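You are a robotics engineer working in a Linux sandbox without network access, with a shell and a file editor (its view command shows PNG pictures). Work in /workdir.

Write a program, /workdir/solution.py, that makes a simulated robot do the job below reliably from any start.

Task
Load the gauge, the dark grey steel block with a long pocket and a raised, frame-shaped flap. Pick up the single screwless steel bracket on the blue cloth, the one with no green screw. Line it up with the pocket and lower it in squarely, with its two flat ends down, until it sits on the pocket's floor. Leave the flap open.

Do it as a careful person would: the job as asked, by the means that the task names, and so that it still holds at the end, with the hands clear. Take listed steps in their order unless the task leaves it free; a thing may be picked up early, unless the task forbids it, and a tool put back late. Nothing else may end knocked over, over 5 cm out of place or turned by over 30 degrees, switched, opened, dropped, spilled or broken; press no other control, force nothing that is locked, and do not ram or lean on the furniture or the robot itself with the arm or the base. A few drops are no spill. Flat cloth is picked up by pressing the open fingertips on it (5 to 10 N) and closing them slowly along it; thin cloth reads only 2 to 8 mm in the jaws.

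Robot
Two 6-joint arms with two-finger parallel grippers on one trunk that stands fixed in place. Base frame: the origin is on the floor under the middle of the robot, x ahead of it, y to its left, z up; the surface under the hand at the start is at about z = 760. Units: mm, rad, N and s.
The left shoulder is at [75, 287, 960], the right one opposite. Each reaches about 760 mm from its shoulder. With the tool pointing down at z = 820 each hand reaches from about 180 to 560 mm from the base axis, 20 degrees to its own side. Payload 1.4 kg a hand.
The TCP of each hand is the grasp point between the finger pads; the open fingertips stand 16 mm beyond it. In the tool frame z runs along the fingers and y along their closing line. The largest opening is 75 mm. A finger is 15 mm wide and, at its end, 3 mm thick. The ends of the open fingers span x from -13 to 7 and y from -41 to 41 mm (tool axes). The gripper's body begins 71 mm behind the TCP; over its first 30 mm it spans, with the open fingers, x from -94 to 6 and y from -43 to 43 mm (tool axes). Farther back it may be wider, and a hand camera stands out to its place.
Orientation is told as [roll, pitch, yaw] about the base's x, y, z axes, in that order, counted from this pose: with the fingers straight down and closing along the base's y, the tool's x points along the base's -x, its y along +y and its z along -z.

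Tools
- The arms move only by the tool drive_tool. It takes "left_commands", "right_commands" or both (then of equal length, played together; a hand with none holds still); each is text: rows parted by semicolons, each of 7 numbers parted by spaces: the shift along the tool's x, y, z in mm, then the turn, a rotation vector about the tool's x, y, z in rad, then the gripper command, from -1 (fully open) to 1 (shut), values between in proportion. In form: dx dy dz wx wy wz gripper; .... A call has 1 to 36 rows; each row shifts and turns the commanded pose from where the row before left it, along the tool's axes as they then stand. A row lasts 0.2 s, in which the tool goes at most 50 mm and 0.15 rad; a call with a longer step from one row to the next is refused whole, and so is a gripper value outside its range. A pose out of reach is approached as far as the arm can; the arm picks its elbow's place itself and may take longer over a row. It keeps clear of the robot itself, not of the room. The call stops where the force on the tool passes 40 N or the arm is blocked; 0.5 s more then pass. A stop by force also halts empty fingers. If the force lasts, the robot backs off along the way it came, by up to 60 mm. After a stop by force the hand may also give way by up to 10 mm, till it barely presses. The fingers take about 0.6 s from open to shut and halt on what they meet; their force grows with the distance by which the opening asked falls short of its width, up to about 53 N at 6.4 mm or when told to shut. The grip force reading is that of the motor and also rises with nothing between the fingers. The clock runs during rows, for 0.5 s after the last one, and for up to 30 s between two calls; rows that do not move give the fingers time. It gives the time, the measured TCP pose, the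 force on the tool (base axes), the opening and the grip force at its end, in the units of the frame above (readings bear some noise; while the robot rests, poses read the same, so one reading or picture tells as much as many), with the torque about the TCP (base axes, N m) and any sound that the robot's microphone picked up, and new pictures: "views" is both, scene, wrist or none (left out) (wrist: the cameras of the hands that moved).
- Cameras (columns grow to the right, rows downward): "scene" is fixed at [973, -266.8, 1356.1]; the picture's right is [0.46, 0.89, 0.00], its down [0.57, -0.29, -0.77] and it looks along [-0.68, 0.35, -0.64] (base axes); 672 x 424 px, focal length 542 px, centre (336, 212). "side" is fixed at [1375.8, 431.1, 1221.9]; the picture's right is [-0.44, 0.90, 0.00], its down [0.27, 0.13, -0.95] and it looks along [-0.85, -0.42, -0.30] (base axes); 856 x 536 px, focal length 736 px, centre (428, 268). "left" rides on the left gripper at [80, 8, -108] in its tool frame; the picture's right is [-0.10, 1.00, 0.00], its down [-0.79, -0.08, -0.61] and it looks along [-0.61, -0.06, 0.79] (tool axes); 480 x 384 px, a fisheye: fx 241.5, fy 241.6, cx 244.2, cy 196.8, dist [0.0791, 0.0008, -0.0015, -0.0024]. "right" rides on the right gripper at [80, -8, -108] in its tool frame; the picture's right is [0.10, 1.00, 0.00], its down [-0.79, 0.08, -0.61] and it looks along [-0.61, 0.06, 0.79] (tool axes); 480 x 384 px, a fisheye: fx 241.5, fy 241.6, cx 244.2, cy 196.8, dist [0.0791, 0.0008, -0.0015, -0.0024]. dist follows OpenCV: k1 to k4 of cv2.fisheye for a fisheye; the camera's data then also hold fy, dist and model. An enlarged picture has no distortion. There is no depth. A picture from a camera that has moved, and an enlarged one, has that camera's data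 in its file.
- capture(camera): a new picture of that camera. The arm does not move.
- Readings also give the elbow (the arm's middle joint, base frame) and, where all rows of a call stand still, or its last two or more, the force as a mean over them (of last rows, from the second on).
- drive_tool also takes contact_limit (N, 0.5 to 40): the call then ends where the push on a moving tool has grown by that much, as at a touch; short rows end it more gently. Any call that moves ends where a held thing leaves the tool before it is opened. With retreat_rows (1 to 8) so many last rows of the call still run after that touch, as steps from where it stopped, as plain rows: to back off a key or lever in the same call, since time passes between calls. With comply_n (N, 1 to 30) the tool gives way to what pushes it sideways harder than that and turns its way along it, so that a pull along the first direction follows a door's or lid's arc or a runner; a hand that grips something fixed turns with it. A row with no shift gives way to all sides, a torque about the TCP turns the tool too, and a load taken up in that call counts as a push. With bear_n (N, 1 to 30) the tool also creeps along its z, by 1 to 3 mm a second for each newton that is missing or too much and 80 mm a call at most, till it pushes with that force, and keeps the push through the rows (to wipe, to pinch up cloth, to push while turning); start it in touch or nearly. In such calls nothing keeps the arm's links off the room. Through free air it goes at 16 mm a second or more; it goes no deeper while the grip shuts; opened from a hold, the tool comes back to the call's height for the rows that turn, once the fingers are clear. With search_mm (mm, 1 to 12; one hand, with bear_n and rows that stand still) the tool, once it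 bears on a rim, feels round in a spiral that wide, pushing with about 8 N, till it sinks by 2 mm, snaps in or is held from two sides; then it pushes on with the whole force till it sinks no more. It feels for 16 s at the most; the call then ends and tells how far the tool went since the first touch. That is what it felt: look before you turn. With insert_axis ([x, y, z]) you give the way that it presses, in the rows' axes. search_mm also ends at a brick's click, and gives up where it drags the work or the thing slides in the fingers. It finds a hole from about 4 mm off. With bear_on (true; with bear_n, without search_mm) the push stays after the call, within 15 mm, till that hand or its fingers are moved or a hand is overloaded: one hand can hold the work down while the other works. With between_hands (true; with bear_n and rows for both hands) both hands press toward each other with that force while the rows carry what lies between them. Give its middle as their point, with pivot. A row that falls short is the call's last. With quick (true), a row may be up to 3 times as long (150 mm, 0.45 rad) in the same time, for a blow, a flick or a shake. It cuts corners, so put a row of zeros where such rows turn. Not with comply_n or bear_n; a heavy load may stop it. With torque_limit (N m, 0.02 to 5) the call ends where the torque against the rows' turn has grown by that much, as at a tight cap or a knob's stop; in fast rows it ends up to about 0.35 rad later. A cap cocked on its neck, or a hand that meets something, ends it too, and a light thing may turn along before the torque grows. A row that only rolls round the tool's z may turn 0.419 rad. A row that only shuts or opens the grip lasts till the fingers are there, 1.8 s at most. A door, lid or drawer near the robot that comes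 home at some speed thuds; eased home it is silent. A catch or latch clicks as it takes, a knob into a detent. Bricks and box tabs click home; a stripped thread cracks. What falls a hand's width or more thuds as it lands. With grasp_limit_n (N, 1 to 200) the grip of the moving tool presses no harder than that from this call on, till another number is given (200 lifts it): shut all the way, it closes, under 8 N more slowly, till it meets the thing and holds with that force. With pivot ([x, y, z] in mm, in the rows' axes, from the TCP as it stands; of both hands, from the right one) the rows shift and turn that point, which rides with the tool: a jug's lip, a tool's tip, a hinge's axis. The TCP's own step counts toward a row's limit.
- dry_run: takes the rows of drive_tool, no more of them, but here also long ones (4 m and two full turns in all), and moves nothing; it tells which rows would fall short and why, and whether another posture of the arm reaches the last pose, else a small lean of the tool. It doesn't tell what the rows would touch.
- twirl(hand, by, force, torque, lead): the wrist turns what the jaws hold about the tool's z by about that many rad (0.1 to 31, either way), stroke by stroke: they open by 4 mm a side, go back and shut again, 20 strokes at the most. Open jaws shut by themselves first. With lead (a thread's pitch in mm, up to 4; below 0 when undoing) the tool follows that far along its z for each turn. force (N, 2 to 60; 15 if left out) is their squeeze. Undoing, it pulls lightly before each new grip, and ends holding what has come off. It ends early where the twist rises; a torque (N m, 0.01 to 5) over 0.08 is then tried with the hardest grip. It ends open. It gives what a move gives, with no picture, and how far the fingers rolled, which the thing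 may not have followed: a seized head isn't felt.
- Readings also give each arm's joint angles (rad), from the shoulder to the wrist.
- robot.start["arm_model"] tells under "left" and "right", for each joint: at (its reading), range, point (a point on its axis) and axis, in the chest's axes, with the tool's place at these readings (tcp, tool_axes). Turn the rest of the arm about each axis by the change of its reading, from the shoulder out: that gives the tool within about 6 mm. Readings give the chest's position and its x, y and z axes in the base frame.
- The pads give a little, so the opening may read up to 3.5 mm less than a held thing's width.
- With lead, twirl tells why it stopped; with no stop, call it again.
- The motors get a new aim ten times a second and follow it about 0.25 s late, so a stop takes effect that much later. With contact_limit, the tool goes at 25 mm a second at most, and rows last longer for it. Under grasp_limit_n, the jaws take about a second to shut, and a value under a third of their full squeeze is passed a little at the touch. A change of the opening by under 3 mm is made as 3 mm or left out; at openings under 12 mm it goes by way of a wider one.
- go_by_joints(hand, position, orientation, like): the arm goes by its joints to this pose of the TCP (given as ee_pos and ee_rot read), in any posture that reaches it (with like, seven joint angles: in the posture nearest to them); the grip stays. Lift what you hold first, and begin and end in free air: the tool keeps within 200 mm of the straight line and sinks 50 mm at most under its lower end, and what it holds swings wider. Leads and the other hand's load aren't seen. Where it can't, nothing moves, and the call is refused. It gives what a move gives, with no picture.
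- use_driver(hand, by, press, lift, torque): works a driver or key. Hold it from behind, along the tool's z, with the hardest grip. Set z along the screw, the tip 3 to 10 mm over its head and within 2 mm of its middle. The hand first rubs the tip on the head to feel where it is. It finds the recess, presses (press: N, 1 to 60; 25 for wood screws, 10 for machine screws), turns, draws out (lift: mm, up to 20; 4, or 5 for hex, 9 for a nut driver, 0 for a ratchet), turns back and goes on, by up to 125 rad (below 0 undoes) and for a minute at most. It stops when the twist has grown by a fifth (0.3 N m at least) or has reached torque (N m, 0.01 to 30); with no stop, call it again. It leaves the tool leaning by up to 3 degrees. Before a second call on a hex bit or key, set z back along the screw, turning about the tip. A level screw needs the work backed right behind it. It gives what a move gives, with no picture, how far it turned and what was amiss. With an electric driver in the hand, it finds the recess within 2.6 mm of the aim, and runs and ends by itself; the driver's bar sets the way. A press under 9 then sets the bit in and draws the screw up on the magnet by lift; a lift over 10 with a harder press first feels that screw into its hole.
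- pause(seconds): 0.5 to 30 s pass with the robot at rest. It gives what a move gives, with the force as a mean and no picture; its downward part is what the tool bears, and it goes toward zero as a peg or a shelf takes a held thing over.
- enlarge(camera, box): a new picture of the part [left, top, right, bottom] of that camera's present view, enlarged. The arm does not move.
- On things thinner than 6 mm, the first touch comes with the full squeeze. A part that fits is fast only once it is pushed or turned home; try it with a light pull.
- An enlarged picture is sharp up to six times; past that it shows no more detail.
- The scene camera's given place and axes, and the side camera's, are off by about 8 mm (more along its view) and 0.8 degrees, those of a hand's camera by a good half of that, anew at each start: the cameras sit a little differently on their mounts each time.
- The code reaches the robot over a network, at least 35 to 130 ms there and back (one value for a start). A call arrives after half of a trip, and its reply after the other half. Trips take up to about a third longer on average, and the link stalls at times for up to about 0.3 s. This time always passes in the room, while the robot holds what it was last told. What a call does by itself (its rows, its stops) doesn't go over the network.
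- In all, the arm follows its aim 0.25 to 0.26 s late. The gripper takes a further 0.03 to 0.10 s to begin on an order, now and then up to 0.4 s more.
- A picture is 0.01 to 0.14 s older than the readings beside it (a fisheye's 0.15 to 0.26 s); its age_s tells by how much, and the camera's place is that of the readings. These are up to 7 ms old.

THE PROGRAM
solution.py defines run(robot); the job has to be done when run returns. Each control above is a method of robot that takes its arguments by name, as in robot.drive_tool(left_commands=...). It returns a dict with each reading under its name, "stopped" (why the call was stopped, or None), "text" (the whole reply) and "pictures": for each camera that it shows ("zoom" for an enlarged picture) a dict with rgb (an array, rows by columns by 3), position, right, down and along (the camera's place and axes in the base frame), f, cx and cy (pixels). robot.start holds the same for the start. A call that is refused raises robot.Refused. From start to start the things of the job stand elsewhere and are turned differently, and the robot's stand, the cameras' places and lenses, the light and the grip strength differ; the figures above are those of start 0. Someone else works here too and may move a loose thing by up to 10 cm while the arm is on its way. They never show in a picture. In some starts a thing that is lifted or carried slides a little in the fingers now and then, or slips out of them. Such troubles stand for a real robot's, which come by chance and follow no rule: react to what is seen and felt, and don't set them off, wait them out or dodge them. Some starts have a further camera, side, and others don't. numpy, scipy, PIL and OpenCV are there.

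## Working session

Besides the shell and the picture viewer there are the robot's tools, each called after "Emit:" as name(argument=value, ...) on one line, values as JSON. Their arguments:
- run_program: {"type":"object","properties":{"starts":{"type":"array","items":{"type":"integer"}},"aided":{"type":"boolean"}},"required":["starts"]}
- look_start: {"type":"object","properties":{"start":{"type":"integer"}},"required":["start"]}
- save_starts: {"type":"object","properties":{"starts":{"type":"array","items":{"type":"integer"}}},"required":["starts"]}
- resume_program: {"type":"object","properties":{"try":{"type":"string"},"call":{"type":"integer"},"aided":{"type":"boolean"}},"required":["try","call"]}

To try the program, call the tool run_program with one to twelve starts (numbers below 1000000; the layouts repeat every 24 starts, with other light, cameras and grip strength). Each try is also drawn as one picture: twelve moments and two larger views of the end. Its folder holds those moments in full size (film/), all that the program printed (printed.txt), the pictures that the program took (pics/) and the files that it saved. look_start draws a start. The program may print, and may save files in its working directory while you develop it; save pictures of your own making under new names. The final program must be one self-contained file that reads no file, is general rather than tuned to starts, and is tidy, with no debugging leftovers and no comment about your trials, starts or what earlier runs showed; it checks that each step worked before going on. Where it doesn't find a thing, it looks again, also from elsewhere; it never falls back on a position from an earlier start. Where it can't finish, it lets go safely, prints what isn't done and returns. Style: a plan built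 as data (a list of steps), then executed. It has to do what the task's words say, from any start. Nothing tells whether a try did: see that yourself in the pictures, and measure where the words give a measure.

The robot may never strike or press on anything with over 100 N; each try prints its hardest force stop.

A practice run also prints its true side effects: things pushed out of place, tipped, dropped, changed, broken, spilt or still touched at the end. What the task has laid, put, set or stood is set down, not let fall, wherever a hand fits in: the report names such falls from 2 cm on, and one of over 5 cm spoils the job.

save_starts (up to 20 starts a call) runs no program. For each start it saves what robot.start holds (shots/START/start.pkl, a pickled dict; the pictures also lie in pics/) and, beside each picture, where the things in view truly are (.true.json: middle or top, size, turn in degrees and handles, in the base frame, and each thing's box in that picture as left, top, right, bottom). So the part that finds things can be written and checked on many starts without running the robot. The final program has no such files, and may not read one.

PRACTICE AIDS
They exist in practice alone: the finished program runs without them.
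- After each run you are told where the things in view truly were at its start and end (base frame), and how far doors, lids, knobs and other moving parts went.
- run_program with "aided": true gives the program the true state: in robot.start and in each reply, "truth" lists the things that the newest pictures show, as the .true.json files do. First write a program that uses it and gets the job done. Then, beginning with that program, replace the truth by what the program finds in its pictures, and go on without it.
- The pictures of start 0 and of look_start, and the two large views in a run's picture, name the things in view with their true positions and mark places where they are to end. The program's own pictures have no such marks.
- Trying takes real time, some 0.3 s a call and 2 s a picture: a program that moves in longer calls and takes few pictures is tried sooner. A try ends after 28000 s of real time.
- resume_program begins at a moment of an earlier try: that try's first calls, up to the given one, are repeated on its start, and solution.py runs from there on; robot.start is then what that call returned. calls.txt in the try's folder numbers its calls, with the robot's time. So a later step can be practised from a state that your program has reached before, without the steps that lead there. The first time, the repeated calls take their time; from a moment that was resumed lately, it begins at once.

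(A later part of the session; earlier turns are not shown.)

View /workdir/v/m.png

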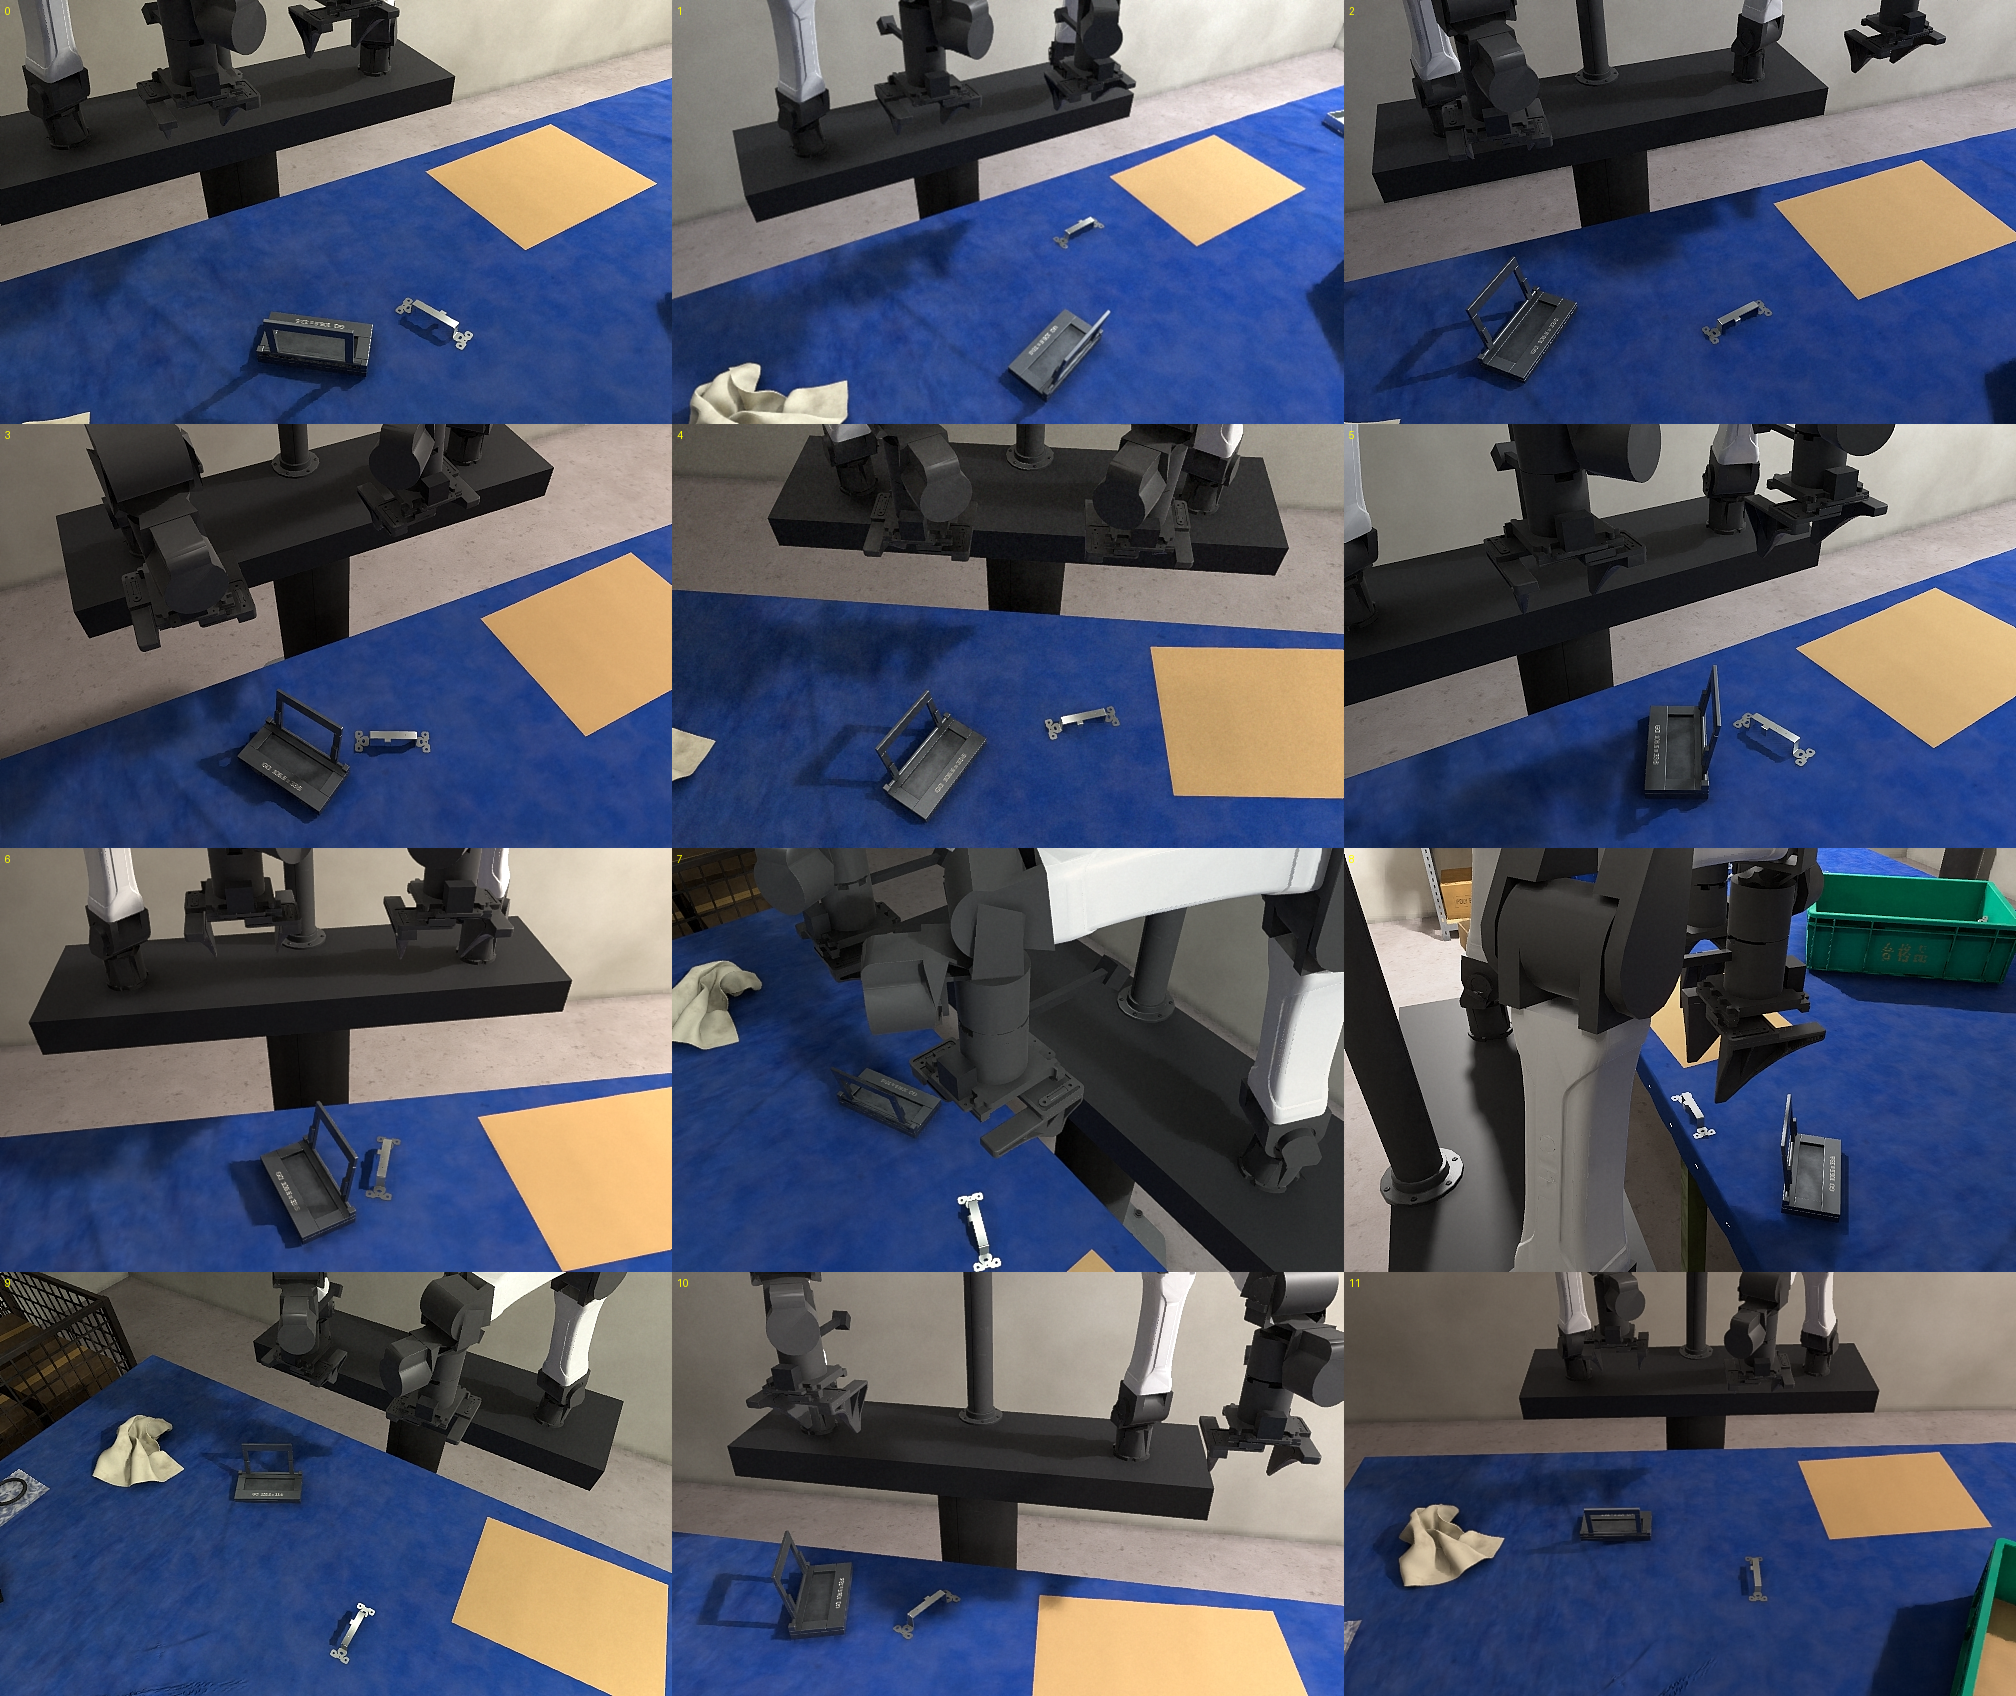

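```bash
cd /workdir && cat > solution.py <<'E'
import numpy as np, pickle
def run(robot):
    s=robot.start
    print(s.keys()); print(s['truth'])
    out={}
    T={}
    tr=s['truth']
    print(type(tr))
    for cam in ('scene','side'):
        p=s['pictures'][cam]
        for t in tr:
            if t['name'] in ('screwless steel bracket','steel pocket gauge'):
                d=np.array(t['centre'])-p['position']
                z=d@p['along']; u=p['cx']+p['f']*(d@p['right'])/z; v=p['cy']+p['f']*(d@p['down'])/z
                r=(70 if 'brack' in t['name'] else 110)*p['f']/z
                o=robot.enlarge(camera=cam,box=[int(u-r),int(v-r*.8),int(u+r),int(v+r*.8)])
                z=o['pictures']['zoom']
                print(o['text'],{k:(v.shape if k=='rgb' else v) for k,v in z.items()})
                out[cam,t['name']]=z
    pickle.dump(out,open('z.pkl','wb'))
E
```

```text
(no output)
```

Emit:
run_program(starts=[5,6], aided=true)

```text
start 5: the program crashed; ended at 0 s after 3 calls; force stops 0; side effects: none; picture: runs/003_start5/film.png
truly, at the start (base frame, mm): screwless steel bracket middle [445.0, 124.0, 770.0], turned -162.0 degrees; pocket of the gauge top [410.0, 9.0, 769.0], turned -30.0 degrees; flap of the gauge middle [427.0, 39.0, 821.0], turned to 100.0 degrees (shut 0.0, open 100.0); steel pocket gauge middle [408.0, 6.0, 772.0], turned -30.0 degrees; brown liner paper middle [420.0, 450.0, 760.0], its own corners [[556.0, 289.0, 760.0], [533.0, 629.0, 760.0], [283.0, 611.0, 760.0], [307.0, 272.0, 760.0]], 100% lying open
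truly, at the end (base frame, mm): screwless steel bracket middle [445.0, 124.0, 770.0], turned -162.0 degrees; pocket of the gauge top [410.0, 9.0, 769.0], turned -30.0 degrees; flap of the gauge middle [427.0, 39.0, 821.0], turned to 100.0 degrees (shut 0.0, open 100.0); steel pocket gauge middle [408.0, 6.0, 772.0], turned -30.0 degrees; brown liner paper middle [420.0, 450.0, 760.0], its own corners [[556.0, 289.0, 760.0], [533.0, 629.0, 760.0], [283.0, 611.0, 760.0], [307.0, 272.0, 760.0]], 100% lying open
truly, parts that move: flap of the gauge turns from 0 (shut) to 100 (open) degrees: 100 at the start, 100 to 100 on the way, 100 at the end
_pos', 'left_ee_rot', 'left_force', 'left_wrist_torque', 'left_gripper_width', 'left_grip_force', 'left_joint angles', 'left_elbow', 'right_ee_pos', 'right_ee_rot', 'right_force', 'right_wrist_torque', 'right_gripper_width', 'right_grip_force', 'right_joint angles', 'right_elbow', 'chest position', 'chest axes', 'truth', 'pictures', 'arm_model'])
[{'name': 'screwless steel bracket', 'centre': [445.0, 124.0, 770.0], 'size': [106.0, 33.0, 20.0], 'yaw': -162.0, 'tilt': 0, 'foot_top_z': [760.0, 780.0]}, {'name': 'pocket of the gauge', 'top': [410.0, 9.0, 769.0], 'size': [107.0, 34.0], 'yaw': -30.0}, {'name': 'flap of the gauge', 'centre': [427.0, 39.0, 821.0], 'handles': [[430.0, 44.0, 853.0]], 'moves': 'turns', 'axis': [-0.87, 0.5, 0.0], 'pivot': [424.0, 33.0, 779.0], 'now': 100.0, 'shut_open': [0.0, 100.0]}, {'name': 'steel pocket gauge', 'centre': [408.0, 6.0, 772.0], 'size': [140.0, 72.0, 24.0], 'yaw': -30.0, 'tilt': 0, 'foot_top_z': [760.0, 784.0]}, {'name': 'brown liner paper', 'centre': [420.0, 450.0, 760.0], 'corners': [[283.0, 611.0, 760.0], [307.0, 272.0, 760.0], [556.0, 289.0, 760.0], [533.0, 629.0, 760.0]], 'top_z':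 761.0, 'own_corners': [[556.0, 289.0, 760.0], [533.0, 629.0, 760.0], [283.0, 611.0, 760.0], [307.0, 272.0, 760.0]], 'lies_open': 1.0}]
<class 'list'>
4.71 times; it has an f, cx and cy of its own {'position': array([ 834.3, -236.6, 1288.3]), 'right': array([0.4982, 0.8671, 0.    ]), 'down': array([ 0.4998, -0.2872, -0.8172]), 'along': array([-0.7085,  0.4071, -0.5764]), 'f': 2744.1, 'cx': -113.9, 'cy': -263.8, 'age_s': 0.046, 'rgb': (424, 672, 3)}
2.88 times; it has an f, cx and cy of its own {'position': array([ 834.3, -236.6, 1288.3]), 'right': array([0.4982, 0.8671, 0.    ]), 'down': array([ 0.4998, -0.2872, -0.8172]), 'along': array([-0.7085,  0.4071, -0.5764]), 'f': 1680.0, 'cx': 341.8, 'cy': -121.1, 'age_s': 0.03, 'rgb': (424, 672, 3)}
Traceback (most recent call last):
  File "solution.py", line 16, in run
    o=robot.enlarge(camera=cam,box=[int(u-r),int(v-r*.8),int(u+r),int(v+r*.8)])
Refused: 547 is not a number from 0 to 536

start 6: the program ran to its end; ended at 0 s after 4 calls; force stops 0; side effects: none; picture: runs/003_start6/film.png
truly, at the start (base frame, mm): screwless steel bracket middle [430.0, 66.0, 770.0], turned 161.0 degrees; pocket of the gauge top [454.0, -38.0, 769.0], turned 19.0 degrees; flap of the gauge middle [443.0, -6.0, 821.0], turned to 100.0 degrees (shut 0.0, open 100.0); steel pocket gauge middle [455.0, -42.0, 772.0], turned 19.0 degrees; brown liner paper middle [470.0, 400.0, 760.0], its own corners [[607.0, 239.0, 760.0], [583.0, 578.0, 760.0], [333.0, 561.0, 760.0], [357.0, 222.0, 760.0]], 100% lying open
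truly, at the end (base frame, mm): screwless steel bracket middle [430.0, 66.0, 770.0], turned 161.0 degrees; pocket of the gauge top [454.0, -38.0, 769.0], turned 19.0 degrees; flap of the gauge middle [443.0, -6.0, 821.0], turned to 100.0 degrees (shut 0.0, open 100.0); steel pocket gauge middle [455.0, -42.0, 772.0], turned 19.0 degrees; brown liner paper middle [470.0, 400.0, 760.0], its own corners [[607.0, 239.0, 760.0], [583.0, 578.0, 760.0], [333.0, 561.0, 760.0], [357.0, 222.0, 760.0]], 100% lying open
truly, parts that move: flap of the gauge turns from 0 (shut) to 100 (open) degrees: 100 at the start, 100 to 100 on the way, 100 at the end
', 'left_ee_rot', 'left_force', 'left_wrist_torque', 'left_gripper_width', 'left_grip_force', 'left_joint angles', 'left_elbow', 'right_ee_pos', 'right_ee_rot', 'right_force', 'right_wrist_torque', 'right_gripper_width', 'right_grip_force', 'right_joint angles', 'right_elbow', 'chest position', 'chest axes', 'truth', 'pictures', 'arm_model'])
[{'name': 'screwless steel bracket', 'centre': [430.0, 66.0, 770.0], 'size': [106.0, 33.0, 20.0], 'yaw': 161.0, 'tilt': 0, 'foot_top_z': [760.0, 780.0]}, {'name': 'pocket of the gauge', 'top': [454.0, -38.0, 769.0], 'size': [107.0, 34.0], 'yaw': 19.0}, {'name': 'flap of the gauge', 'centre': [443.0, -6.0, 821.0], 'handles': [[441.0, -1.0, 853.0]], 'moves': 'turns', 'axis': [-0.94, -0.33, 0.0], 'pivot': [445.0, -12.0, 779.0], 'now': 100.0, 'shut_open': [0.0, 100.0]}, {'name': 'steel pocket gauge', 'centre': [455.0, -42.0, 772.0], 'size': [140.0, 72.0, 24.0], 'yaw': 19.0, 'tilt': 0, 'foot_top_z': [760.0, 784.0]}, {'name': 'brown liner paper', 'centre': [470.0, 400.0, 760.0], 'corners': [[333.0, 561.0, 760.0], [357.0, 222.0, 760.0], [607.0, 239.0, 760.0], [583.0, 578.0, 760.0]], 'top_z': 761.0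, 'own_corners': [[607.0, 239.0, 760.0], [583.0, 578.0, 760.0], [333.0, 561.0, 760.0], [357.0, 222.0, 760.0]], 'lies_open': 1.0}]
<class 'list'>
4.99 times; it has an f, cx and cy of its own {'position': array([ 900. ,  -59.5, 1355.1]), 'right': array([0.1344, 0.9909, 0.    ]), 'down': array([ 0.6333, -0.0859, -0.7692]), 'along': array([-0.7622,  0.1034, -0.6391]), 'f': 2815.0, 'cx': 106.5, 'cy': -319.2, 'age_s': 0.102, 'rgb': (424, 672, 3)}
3.05 times; it has an f, cx and cy of its own {'position': array([ 900. ,  -59.5, 1355.1]), 'right': array([0.1344, 0.9909, 0.    ]), 'down': array([ 0.6333, -0.0859, -0.7692]), 'along': array([-0.7622,  0.1034, -0.6391]), 'f': 1721.4, 'cx': 439.7, 'cy': -186.1, 'age_s': 0.095, 'rgb': (424, 672, 3)}
5.26 times; it has an f, cx and cy of its own {'position': array([ 158.3, -613.2, 1152.8]), 'right': array([ 0.9587, -0.2843,  0.    ]), 'down': array([-0.0862, -0.2909, -0.9529]), 'along': array([ 0.2709,  0.9136, -0.3034]), 'f': 3869.3, 'cx': 110.1, 'cy': -415.1, 'age_s': 0.083, 'rgb': (536, 856, 3)}
2.98 times; it has an f, cx and cy of its own {'position': array([ 158.3, -613.2, 1152.8]), 'right': array([ 0.9587, -0.2843,  0.    ]), 'down': array([-0.0862, -0.2909, -0.9529]), 'along': array([ 0.2709,  0.9136, -0.3034]), 'f': 2192.6, 'cx': 55.8, 'cy': -253.1, 'age_s': 0.087, 'rgb': (536, 856, 3)}
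```

```bash
cd /workdir && ls -R runs/003_start6 | head -50; cat runs/003_start6/calls.txt; cat > tile.py <<'E'
import sys
from PIL import Image,ImageDraw
def tile(files,out,c=2,scale=1):
    ims=[Image.open(f).convert('RGB') if isinstance(f,str) else Image.fromarray(f) for f in files]
    ims=[i.resize((int(i.size[0]*scale),int(i.size[1]*scale)),Image.LANCZOS) for i in ims]
    w=max(i.size[0] for i in ims);h=max(i.size[1] for i in ims)
    M=Image.new('RGB',(w*c,h*((len(ims)+c-1)//c)))
    for i,im in enumerate(ims):
        ImageDraw.Draw(im).text((3,3),files[i][-30:] if isinstance(files[i],str) else str(i),fill=(255,255,0))
        M.paste(im,((i%c)*w,(i//c)*h))
    M.save(out)
if __name__=='__main__':
    tile(sys.argv[3:],'v/m.png',int(sys.argv[1]),float(sys.argv[2]))
E
python3 tile.py 2 1.1 runs/003_start5/pics/*zoom*.png runs/003_start6/pics/*zoom*.png
```

```text
runs/003_start6:
calls.txt
film
film.png
pics
printed.txt
solution.py
z.pkl

runs/003_start6/film:
00_0s.png
01_0s.png
02_0s.png
03_0s.png
04_0s.png
05_0s.png
06_0s.png
07_0s.png
08_0s.png
09_0s.png
10_0s.png
11_0s.png

runs/003_start6/pics:
000_left.json
000_left.png
000_right.json
000_right.png
000_scene.json
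000_scene.png
000_side.json
000_side.png
001_zoom.json
001_zoom.png
002_zoom.json
002_zoom.png
003_zoom.json
003_zoom.png
004_zoom.json
004_zoom.png
1 0.1 s enlarge
2 0.1 s enlarge
3 0.2 s enlarge
4 0.3 s enlarge
```

View /workdir/v/m.png

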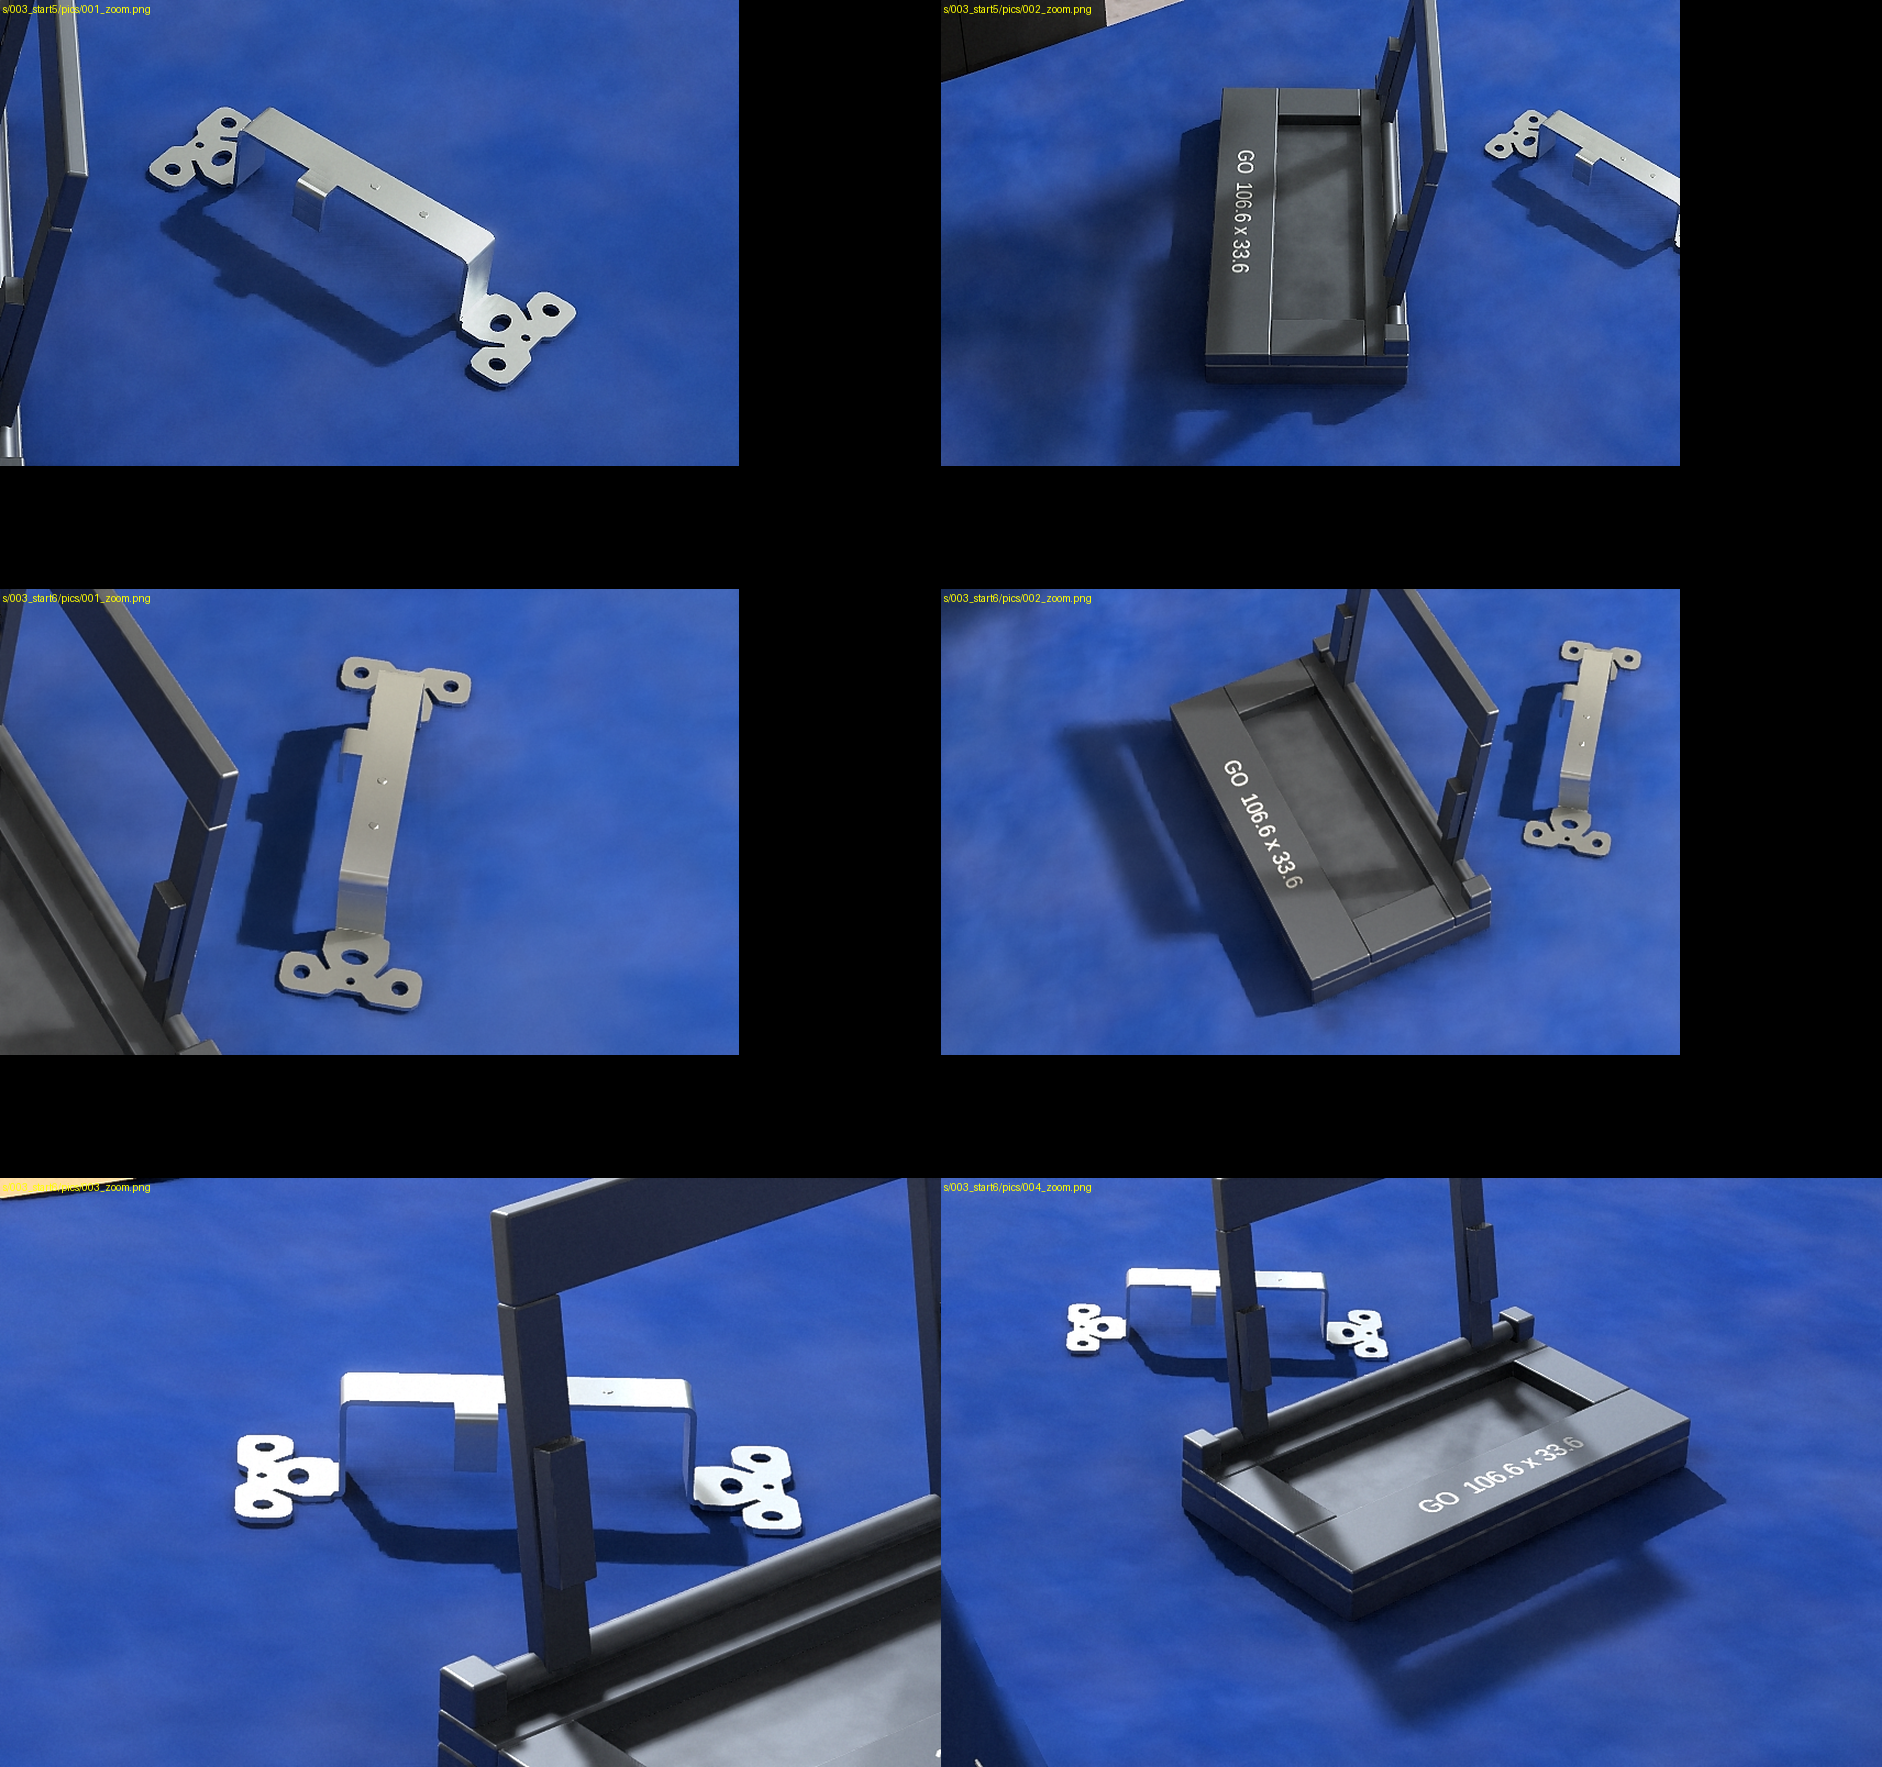

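```bash
cd /workdir && mkdir -p parts && cat > parts/dev0.py <<'E'
import numpy as np, pickle, cv2, time
from scipy.spatial.transform import Rotation as Rot
np.set_printoptions(suppress=True,precision=3,linewidth=200)
DOWN=np.diag([-1.,1.,-1.])
def pose(R=np.eye(3),p=(0,0,0)):
    T=np.eye(4);T[:3,:3]=R;T[:3,3]=p;return T
def rv(v): return Rot.from_rotvec(v).as_matrix()
def rz(a): return rv([0,0,a])
def logr(R): return Rot.from_matrix(R).as_rotvec()
inv=np.linalg.inv
def read(r,h): return pose(Rot.from_euler('xyz',r[h+'_ee_rot']).as_matrix()@DOWN,r[h+'_ee_pos'])
def rows(A,B,g,mm=30,rad=.12):
    w=logr(A[:3,:3].T@B[:3,:3]);d=B[:3,3]-A[:3,3]
    n=max(1,int(np.ceil(max(np.linalg.norm(d)/mm,np.linalg.norm(w)/rad))))
    out=[];R=A[:3,:3]
    for i in range(n):
        out.append([*(R.T@d/n),*(w/n),g]);R=R@rv(w/n)
    return out
def txt(rs): return '; '.join(' '.join('%.6f'%x for x in r) for r in rs)
class Arm:
    def __init__(s,robot,h):
        s.robot=robot;s.h=h;s.r=robot.start;s.cmd=read(s.r,h);s.g=-1
    def go(s,Ts,g=None,mm=30,rad=.12,hold=0,**k):
        if g is not None:s.g=g
        if not isinstance(Ts,list):Ts=[Ts]
        rs=[]
        for T in Ts:
            rs+=rows(s.cmd,T,s.g,mm,rad);s.cmd=T
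        rs+=[[0]*6+[s.g]]*hold
        for i in range(0,len(rs),36):
            s.r=s.robot.drive_tool(**{s.h+'_commands':txt(rs[i:i+36])},**k)
        return s.r
    def show(s,tag=''):
        T=read(s.r,s.h)
        print(tag,s.r['clock'],'pos',T[:3,3],'err',T[:3,3]-s.cmd[:3,3],np.degrees(logr(T[:3,:3]@s.cmd[:3,:3].T)).round(2),'F',s.r[s.h+'_force'],'q',s.r[s.h+'_joint angles'],'w',s.r[s.h+'_gripper_width'],s.r['stopped'])
E
cat parts/dev0.py > solution.py; cat >> solution.py <<'E'
def run(robot):
    tr={t['name']:t for t in robot.start['truth']}
    a=Arm(robot,'right')
    g=tr['pocket of the gauge']; yaw=np.radians(g['yaw'])
    out=[]
    def snap(tag,boxes):
        out.append((tag,a.r,robot.capture(camera='right')['pictures']['right']))
        for b in boxes:
            o=robot.enlarge(camera='right',box=b); z=o['pictures']['zoom']
            print(o['text'],{k:(v.shape if k=='rgb' else v) for k,v in z.items()})
            out.append((tag,a.r,z))
    for i in range(3):
        a.go(a.cmd);a.show('still')
    T=pose(rz(yaw)@DOWN,np.array(g['top'])+[0,0,140])
    a.go(T);a.show('above');print(a.r['text'])
    for i in range(3):
        a.go(a.cmd);a.show('still')
    T=pose(rz(yaw)@DOWN,np.array(g['top'])+[0,0,70]+rz(yaw)@[0,-25,0])
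    a.go(T);a.show('low')
    snap('open',[[140,120,350,288],[160,150,240,214]])
    a.go(T,g=0.7,hold=2);a.show('low')
    snap('part',[[140,120,350,288],[205,150,285,214]])
    for ax in range(3):
        for sg,n in((1,10),(-1,16),(1,6)):
            for i in range(n):
                T=a.cmd.copy();T[ax,3]+=sg*1.0
                a.go(T);a.show('ax%d %+d'%(ax,sg))
    pickle.dump(out,open('z.pkl','wb'))
E
```

```text
(no output)
```

Emit:
run_program(starts=[3], aided=true)

```text
start 3: the program ran to its end; ended at 85 s after 111 calls; force stops 0; side effects: none; picture: runs/004_start3/film.png
truly, at the start (base frame, mm): screwless steel bracket middle [502.0, -68.0, 770.0], turned -115.0 degrees; pocket of the gauge top [480.0, -208.0, 769.0], turned 32.0 degrees; flap of the gauge middle [462.0, -179.0, 821.0], turned to 100.0 degrees (shut 0.0, open 100.0); steel pocket gauge middle [482.0, -211.0, 772.0], turned 32.0 degrees; brown liner paper middle [470.0, 350.0, 760.0], its own corners [[607.0, 189.0, 760.0], [583.0, 528.0, 760.0], [333.0, 511.0, 760.0], [357.0, 172.0, 760.0]], 100% lying open
truly, at the end (base frame, mm): screwless steel bracket middle [502.0, -68.0, 770.0], turned -115.0 degrees; pocket of the gauge top [480.0, -208.0, 769.0], turned 32.0 degrees; flap of the gauge middle [462.0, -179.0, 821.0], turned to 100.0 degrees (shut 0.0, open 100.0); steel pocket gauge middle [482.0, -211.0, 772.0], turned 32.0 degrees; cream rag middle [590.0, -593.0, 777.0], its own corners [[583.0, -616.0, 761.0], [499.0, -607.0, 779.0], [583.0, -464.0, 761.0], [674.0, -603.0, 761.0]], 35% lying open; brown liner paper middle [470.0, 350.0, 760.0], its own corners [[607.0, 189.0, 760.0], [583.0, 528.0, 760.0], [333.0, 511.0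, 760.0], [357.0, 172.0, 760.0]], 100% lying open
truly, parts that move: flap of the gauge turns from 0 (shut) to 100 (open) degrees: 100 at the start, 100 to 100 on the way, 100 at the end
36] w 11.2 None
ax2 -1 73.9 pos [ 494.2 -229.7  844.2] err [ 0.952 -0.499  3.2  ] [ 0.15 -0.24 -0.2 ] F [2.5, 0.4, 1.0] q [0.195, 0.92, 0.0, 1.031, 1.187, 1.569, -0.36] w 11.2 None
ax2 -1 74.7 pos [ 494.6 -229.2  843.7] err [1.352 0.001 3.7  ] [ 0.21 -0.34 -0.2 ] F [1.2, -0.8, 0.7] q [0.195, 0.92, 0.0, 1.033, 1.182, 1.569, -0.36] w 11.2 None
ax2 -1 75.7 pos [ 494.2 -229.   842. ] err [0.952 0.201 3.   ] [ 0.15 -0.24 -0.09] F [-7.2, -1.9, 0.0] q [0.195, 0.922, 0.0, 1.038, 1.176, 1.569, -0.36] w 11.2 None
ax2 -1 76.4 pos [ 495.  -229.3  842. ] err [ 1.752 -0.099  4.   ] [ 0.14 -0.45 -0.2 ] F [-0.1, 0.2, 0.6] q [0.195, 0.92, 0.0, 1.038, 1.175, 1.569, -0.36] w 11.2 None
ax2 -1 77.2 pos [ 495.3 -228.9  841.3] err [2.052 0.301 4.3  ] [ 0.21 -0.55 -0.09] F [1.6, -0.8, 1.9] q [0.195, 0.922, 0.0, 1.04, 1.171, 1.569, -0.36] w 11.2 None
ax2 -1 78.0 pos [ 495.1 -229.2  840.2] err [1.852 0.001 4.2  ] [ 0.14 -0.45 -0.2 ] F [1.2, 0.3, 1.5] q [0.195, 0.922, 0.0, 1.045, 1.168, 1.569, -0.36] w 11.2 None
ax2 -1 78.8 pos [ 495.2 -228.9  839.6] err [1.952 0.301 4.6  ] [ 0.21 -0.55 -0.09] F [1.6, -0.3, 2.0] q [0.195, 0.922, 0.0, 1.047, 1.164, 1.569, -0.36] w 11.2 None
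ax2 -1 79.5 pos [ 495.4 -229.1  839.2] err [2.152 0.101 5.2  ] [ 0.21 -0.55 -0.2 ] F [5.9, 0.5, 1.2] q [0.195, 0.922, 0.0, 1.047, 1.162, 1.569, -0.36] w 11.2 None
ax2 -1 80.3 pos [ 495.1 -228.8  838.6] err [1.852 0.401 5.6  ] [ 0.21 -0.55 -0.09] F [-1.2, -0.7, 1.2] q [0.197, 0.922, 0.0, 1.049, 1.161, 1.569, -0.36] w 11.2 None
ax2 +1 81.1 pos [ 494.8 -229.1  838.5] err [1.552 0.101 4.5  ] [ 0.15 -0.45 -0.09] F [2.3, -0.2, 0.6] q [0.195, 0.922, 0.0, 1.051, 1.161, 1.569, -0.36] w 11.2 None
ax2 +1 81.9 pos [ 494.  -229.4  838.4] err [ 0.752 -0.199  3.4  ] [ 0.21 -0.34 -0.09] F [-2.6, -0.8, -0.1] q [0.195, 0.922, 0.0, 1.051, 1.162, 1.569, -0.36] w 11.2 None
ax2 +1 82.6 pos [ 494.  -229.4  838.6] err [ 0.752 -0.199  2.6  ] [ 0.21 -0.34 -0.09] F [-0.2, -1.1, 0.1] q [0.195, 0.922, 0.0, 1.051, 1.164, 1.569, -0.36] w 11.2 None
ax2 +1 83.4 pos [ 493.6 -229.4  838.7] err [ 0.352 -0.199  1.7  ] [ 0.15 -0.24 -0.09] F [-3.2, -0.5, -0.4] q [0.195, 0.922, 0.0, 1.051, 1.166, 1.569, -0.36] w 11.2 None
ax2 +1 84.2 pos [ 493.4 -229.4  838.9] err [ 0.152 -0.199  0.9  ] [ 0.12 -0.19 -0.09] F [-1.3, -1.1, -1.0] q [0.195, 0.922, 0.0, 1.051, 1.166, 1.569, -0.36] w 11.2 None
ax2 +1 85.0 pos [ 492.9 -229.4  839.1] err [-0.348 -0.199  0.1  ] [ 0.16 -0.04 -0.09] F [-0.5, 0.2, -0.7] q [0.195, 0.922, 0.0, 1.051, 1.169, 1.569, -0.36] w 11.2 None
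```

```bash
cd /workdir && cut -c1-330 runs/004_start3/printed.txt | head -32; sed -n 33,97p runs/004_start3/printed.txt | sed 's/ F .*q / /; s/ w 11.*//' | awk 'NR%2==0'; python3 tile.py 3 1.3 runs/004_start3/pics/00[1-9]*.png runs/004_start3/pics/01*.png
```

```text
still 0.8 pos [ 331.8 -270.   975.8] err [ 0.  -0.2  0. ] [-0.    0.   -0.11] F [0.4, 0.6, 0.1] q [0.093, 0.166, 0.0, 1.662, 1.309, 1.566, 0.093] w 75.1 None
still 1.6 pos [ 331.8 -269.9  975.8] err [ 0.  -0.1  0. ] [-0.    0.   -0.11] F [0.0, -1.2, -0.2] q [0.093, 0.166, 0.0, 1.662, 1.309, 1.566, 0.093] w 75.1 None
still 2.3 pos [ 331.8 -269.9  975.8] err [ 0.  -0.1  0. ] [-0.    0.   -0.11] F [-0.9, -0.1, 0.5] q [0.093, 0.166, 0.0, 1.662, 1.309, 1.566, 0.093] w 75.1 None
above 4.1 pos [ 480.8 -210.2  910.8] err [ 0.8 -2.2  1.8] [ 0.38 -0.84 -0.83] F [-2.1, -1.4, -1.8] q [0.239, 0.84, 0.0, 0.909, 1.377, 1.567, -0.305] w 75.1 None
clock: 4.1
left_ee_pos: [271.5, 35.8, 976.3]
left_ee_rot: [-0.003, -0.008, -0.002]
left_force: [0.7, -0.6, 0.4]
left_wrist_torque: [-0.04, -0.02, -0.02]
left_gripper_width: 75.1
left_grip_force: 0.0
left_joint angles: [0.805, 0.363, 0.0, 1.408, 1.363, 1.574, 0.803]
left_elbow: [139.1, 218.1, 1207.0]
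right_ee_pos: [480.8, -210.2, 910.8]
right_ee_rot: [-0.002, -0.016, 0.544]
right_force: [-2.1, -1.4, -1.8]
right_wrist_torque: [0.05, -0.03, -0.07]
right_gripper_width: 75.1
right_grip_force: 0.1
right_joint angles: [0.239, 0.84, 0.0, 0.909, 1.377, 1.567, -0.305]
right_elbow: [270.1, -248.9, 1136.1]
right joints allow a turn about the tool's z of: [2.443, -1.745]
chest position: [0.0, 0.0, 959.9]
chest axes: [[1.0, 0.0, 0.0], [0.0, 1.0, 0.0], [0.0, 0.0, 1.0]]
still 4.9 pos [ 480.3 -210.2  910.1] err [ 0.3 -2.2  1.1] [ 0.3  -0.49 -0.6 ] F [-6.5, -1.5, -1.6] q [0.241, 0.843, 0.0, 0.908, 1.381, 1.567, -0.309] w 75.1 None
still 5.7 pos [ 480.3 -210.2  910.2] err [ 0.3 -2.2  1.2] [ 0.3  -0.49 -0.6 ] F [-5.7, -2.8, -1.0] q [0.241, 0.843, 0.0, 0.908, 1.381, 1.567, -0.309] w 75.1 None
still 6.4 pos [ 480.3 -210.1  910.2] err [ 0.3 -2.1  1.2] [ 0.3  -0.49 -0.6 ] F [-6.7, -1.2, -1.9] q [0.241, 0.843, 0.0, 0.908, 1.381, 1.567, -0.309] w 75.1 None
low 7.6 pos [ 494.7 -227.2  845.8] err [1.452 2.001 6.8  ] [ 0.4  -0.97 -0.09] F [-3.7, -0.7, 2.7] q [0.199, 0.908, 0.0, 1.047, 1.171, 1.567, -0.356] w 75.1 None
2.09 times; it has an f, cx and cy of its own {'position': array([ 430. , -275.5,  949.5]), 'right': array([-0.609,  0.793, -0.006]), 'down': array([0.617, 0.478, 0.625]), 'along': array([ 0.498,  0.377, -0.781]), 'f': 504.8, 'cx': 237.7, 'cy': 222.4, 'age_s': 0.255, 'rgb': (480, 480, 3)}
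5.75 times; it has an f, cx and cy of its own {'position': array([ 430. , -275.5,  949.5]), 'right': array([-0.609,  0.793, -0.006]), 'down': array([0.617, 0.478, 0.625]), 'along': array([ 0.498,  0.377, -0.781]), 'f': 1387.5, 'cx': 503.7, 'cy': 328.9, 'age_s': 0.235, 'rgb': (480, 480, 3)}
low 9.4 pos [ 492.9 -228.3  842.2] err [-0.348  0.901  3.2  ] [ 0.18 -0.5  -0.2 ] F [-5.1, -0.6, 0.3] q [0.199, 0.911, 0.0, 1.054, 1.168, 1.569, -0.356] w 11.2 None
2.09 times; it has an f, cx and cy of its own {'position': array([ 429. , -276.1,  946.8]), 'right': array([-0.608,  0.794, -0.003]), 'down': array([0.622, 0.479, 0.619]), 'along': array([ 0.493,  0.375, -0.785]), 'f': 504.8, 'cx': 237.7, 'cy': 222.4, 'age_s': 0.247, 'rgb': (480, 480, 3)}
ax0 +1 10.4 pos [ 494.2 -228.5  842.7] err [-0.048  0.701  3.7  ] [ 0.27 -0.44 -0.2 ] [0.197, 0.918, 0.0, 1.04, 1.175, 1.569, -0.356]
ax0 +1 11.9 pos [ 496.  -228.2  842.3] err [-0.248  1.001  3.3  ] [ 0.17 -0.5  -0.32] [0.197, 0.925, 0.0, 1.028, 1.178, 1.569, -0.356]
ax0 +1 13.5 pos [ 498.2 -227.4  843.3] err [-0.048  1.801  4.3  ] [ 0.21 -0.55 -0.2 ] [0.197, 0.935, 0.0, 1.005, 1.19, 1.569, -0.356]
ax0 +1 15.0 pos [ 499.3 -227.9  842.5] err [-0.948  1.301  3.5  ] [ 0.24 -0.39 -0.32] [0.197, 0.944, 0.0, 0.993, 1.196, 1.569, -0.358]
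ax0 +1 16.6 pos [ 500.9 -227.6  842.9] err [-1.348  1.601  3.9  ] [ 0.14 -0.45 -0.32] [0.197, 0.951, 0.0, 0.976, 1.204, 1.569, -0.358]
ax0 -1 18.1 pos [ 502.8 -227.5  842.3] err [0.552 1.701 3.3  ] [ 0.2  -0.55 -0.32] [0.195, 0.962, 0.0, 0.96, 1.21, 1.569, -0.358]
ax0 -1 19.7 pos [ 500.9 -227.8  840.4] err [0.652 1.401 1.4  ] [ 0.19 -0.09 -0.26] [0.195, 0.962, 0.0, 0.967, 1.21, 1.569, -0.358]
ax0 -1 21.5 pos [ 496.9 -227.7  835.1] err [-1.348  1.501 -3.9  ] [-0.03  0.59 -0.2 ] [0.197, 0.962, 0.0, 0.993, 1.197, 1.569, -0.356]
ax0 -1 23.0 pos [ 494.8 -228.8  833.6] err [-1.448  0.401 -5.4  ] [-0.08  0.89 -0.32] [0.195, 0.958, 0.0, 1.007, 1.192, 1.569, -0.358]
ax0 -1 24.6 pos [ 492.8 -228.9  833.9] err [-1.448  0.301 -5.1  ] [-0.08  0.89 -0.2 ] [0.197, 0.948, 0.0, 1.023, 1.185, 1.569, -0.358]
ax0 -1 26.1 pos [ 491.9 -228.9  834. ] err [-0.348  0.301 -5.   ] [ 0.01  0.95 -0.2 ] [0.197, 0.942, 0.0, 1.033, 1.182, 1.569, -0.358]
ax0 -1 27.7 pos [ 489.1 -228.9  834.3] err [-1.148  0.301 -4.7  ] [-0.02  0.8  -0.2 ] [0.199, 0.927, 0.0, 1.061, 1.168, 1.569, -0.356]
ax0 -1 29.3 pos [ 486.9 -229.   833.5] err [-1.348  0.201 -5.5  ] [-0.08  0.89 -0.2 ] [0.199, 0.918, 0.0, 1.08, 1.159, 1.569, -0.356]
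ax0 +1 30.9 pos [ 485.6 -229.3  833.5] err [-2.648 -0.099 -5.5  ] [-0.05  1.05 -0.09] [0.199, 0.913, 0.0, 1.089, 1.155, 1.569, -0.356]
ax0 +1 32.5 pos [ 487.3 -229.4  835.2] err [-2.948 -0.199 -3.8  ] [ 0.06  0.78 -0.2 ] [0.199, 0.913, 0.0, 1.084, 1.157, 1.569, -0.356]
ax0 +1 34.1 pos [ 492. -229.  841.] err [-0.248  0.201  2.   ] [ 0.15 -0.24 -0.2 ] [0.197, 0.913, 0.0, 1.058, 1.168, 1.569, -0.358]
ax1 +1 35.6 pos [ 492.6 -228.3  841.5] err [-0.648 -0.099  2.5  ] [ 0.21 -0.34 -0.2 ] [0.199, 0.913, 0.0, 1.056, 1.168, 1.569, -0.356]
ax1 +1 37.2 pos [ 494.2 -227.1  842.7] err [ 0.952 -0.899  3.7  ] [ 0.24 -0.6  -0.09] [0.201, 0.916, 0.0, 1.042, 1.173, 1.569, -0.356]
ax1 +1 38.7 pos [ 494.3 -226.4  842.6] err [ 1.052 -2.199  3.6  ] [ 0.24 -0.6  -0.09] [0.202, 0.916, 0.0, 1.042, 1.173, 1.569, -0.354]
ax1 +1 40.3 pos [ 493.6 -224.4  842.7] err [ 0.352 -2.199  3.7  ] [ 0.24 -0.39 -0.03] [0.206, 0.918, 0.0, 1.042, 1.175, 1.569, -0.351]
ax1 +1 41.9 pos [ 493.2 -222.   843.1] err [-0.048 -1.799  4.1  ] [ 0.24 -0.39 -0.03] [0.211, 0.918, 0.0, 1.038, 1.176, 1.569, -0.346]
ax1 -1 43.4 pos [ 493. -221.  843.] err [-0.248 -0.799  4.   ] [ 0.27 -0.44 -0.09] [0.213, 0.918, 0.0, 1.038, 1.176, 1.569, -0.344]
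ax1 -1 45.0 pos [ 493.1 -221.3  842.6] err [-0.148  0.901  3.6  ] [ 0.27 -0.44 -0.09] [0.213, 0.92, 0.0, 1.037, 1.178, 1.569, -0.344]
ax1 -1 46.6 pos [ 493.4 -222.9  842.7] err [0.152 1.301 3.7  ] [ 0.27 -0.44 -0.2 ] [0.209, 0.92, 0.0, 1.037, 1.176, 1.569, -0.346]
ax1 -1 48.1 pos [ 493.7 -223.7  842.7] err [0.452 2.501 3.7  ] [ 0.27 -0.44 -0.32] [0.208, 0.92, 0.0, 1.037, 1.176, 1.569, -0.346]
ax1 -1 49.7 pos [ 494.  -225.4  842.3] err [0.752 2.801 3.3  ] [ 0.27 -0.44 -0.32] [0.202, 0.92, 0.0, 1.038, 1.175, 1.569, -0.351]
ax1 -1 51.2 pos [ 493.4 -227.5  840.9] err [0.152 2.701 1.9  ] [ 0.15 -0.24 -0.32] [0.199, 0.92, 0.0, 1.044, 1.173, 1.569, -0.354]
ax1 -1 53.0 pos [ 493.8 -229.4  840.7] err [0.552 2.801 1.7  ] [ 0.15 -0.24 -0.32] [0.195, 0.92, 0.0, 1.045, 1.171, 1.569, -0.358]
ax1 -1 54.5 pos [ 493.8 -231.2  840.8] err [0.552 3.001 1.8  ] [ 0.15 -0.24 -0.43] [0.192, 0.92, 0.0, 1.045, 1.173, 1.569, -0.36]
ax1 +1 56.1 pos [ 494.1 -232.3  840.6] err [0.852 1.901 1.6  ] [ 0.12 -0.19 -0.43] [0.19, 0.92, 0.0, 1.045, 1.173, 1.569, -0.363]
ax1 +1 57.6 pos [ 493.5 -231.   840.6] err [0.252 1.201 1.6  ] [ 0.19 -0.09 -0.2 ] [0.192, 0.92, 0.0, 1.045, 1.173, 1.569, -0.361]
ax1 +1 59.2 pos [ 493.4 -230.5  840.6] err [ 0.152 -0.299  1.6  ] [ 0.19 -0.09 -0.2 ] [0.194, 0.92, 0.0, 1.045, 1.173, 1.569, -0.361]Traceback (most recent call last):
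  File "/workdir/tile.py", line 13, in <module>
    tile(sys.argv[3:],'v/m.png',int(sys.argv[1]),float(sys.argv[2]))
    ~~~~^^^^^^^^^^^^^^^^^^^^^^^^^^^^^^^^^^^^^^^^^^^^^^^^^^^^^^^^^^^^
  File "/workdir/tile.py", line 4, in tile
    ims=[Image.open(f).convert('RGB') if isinstance(f,str) else Image.fromarray(f) for f in files]
         ~~~~~~~~~~^^^
    fp = builtins.open(filename, "rb")
FileNotFoundError: [Errno 2] No such file or directory: 'runs/004_start3/pics/00[1-9]*.png'
```

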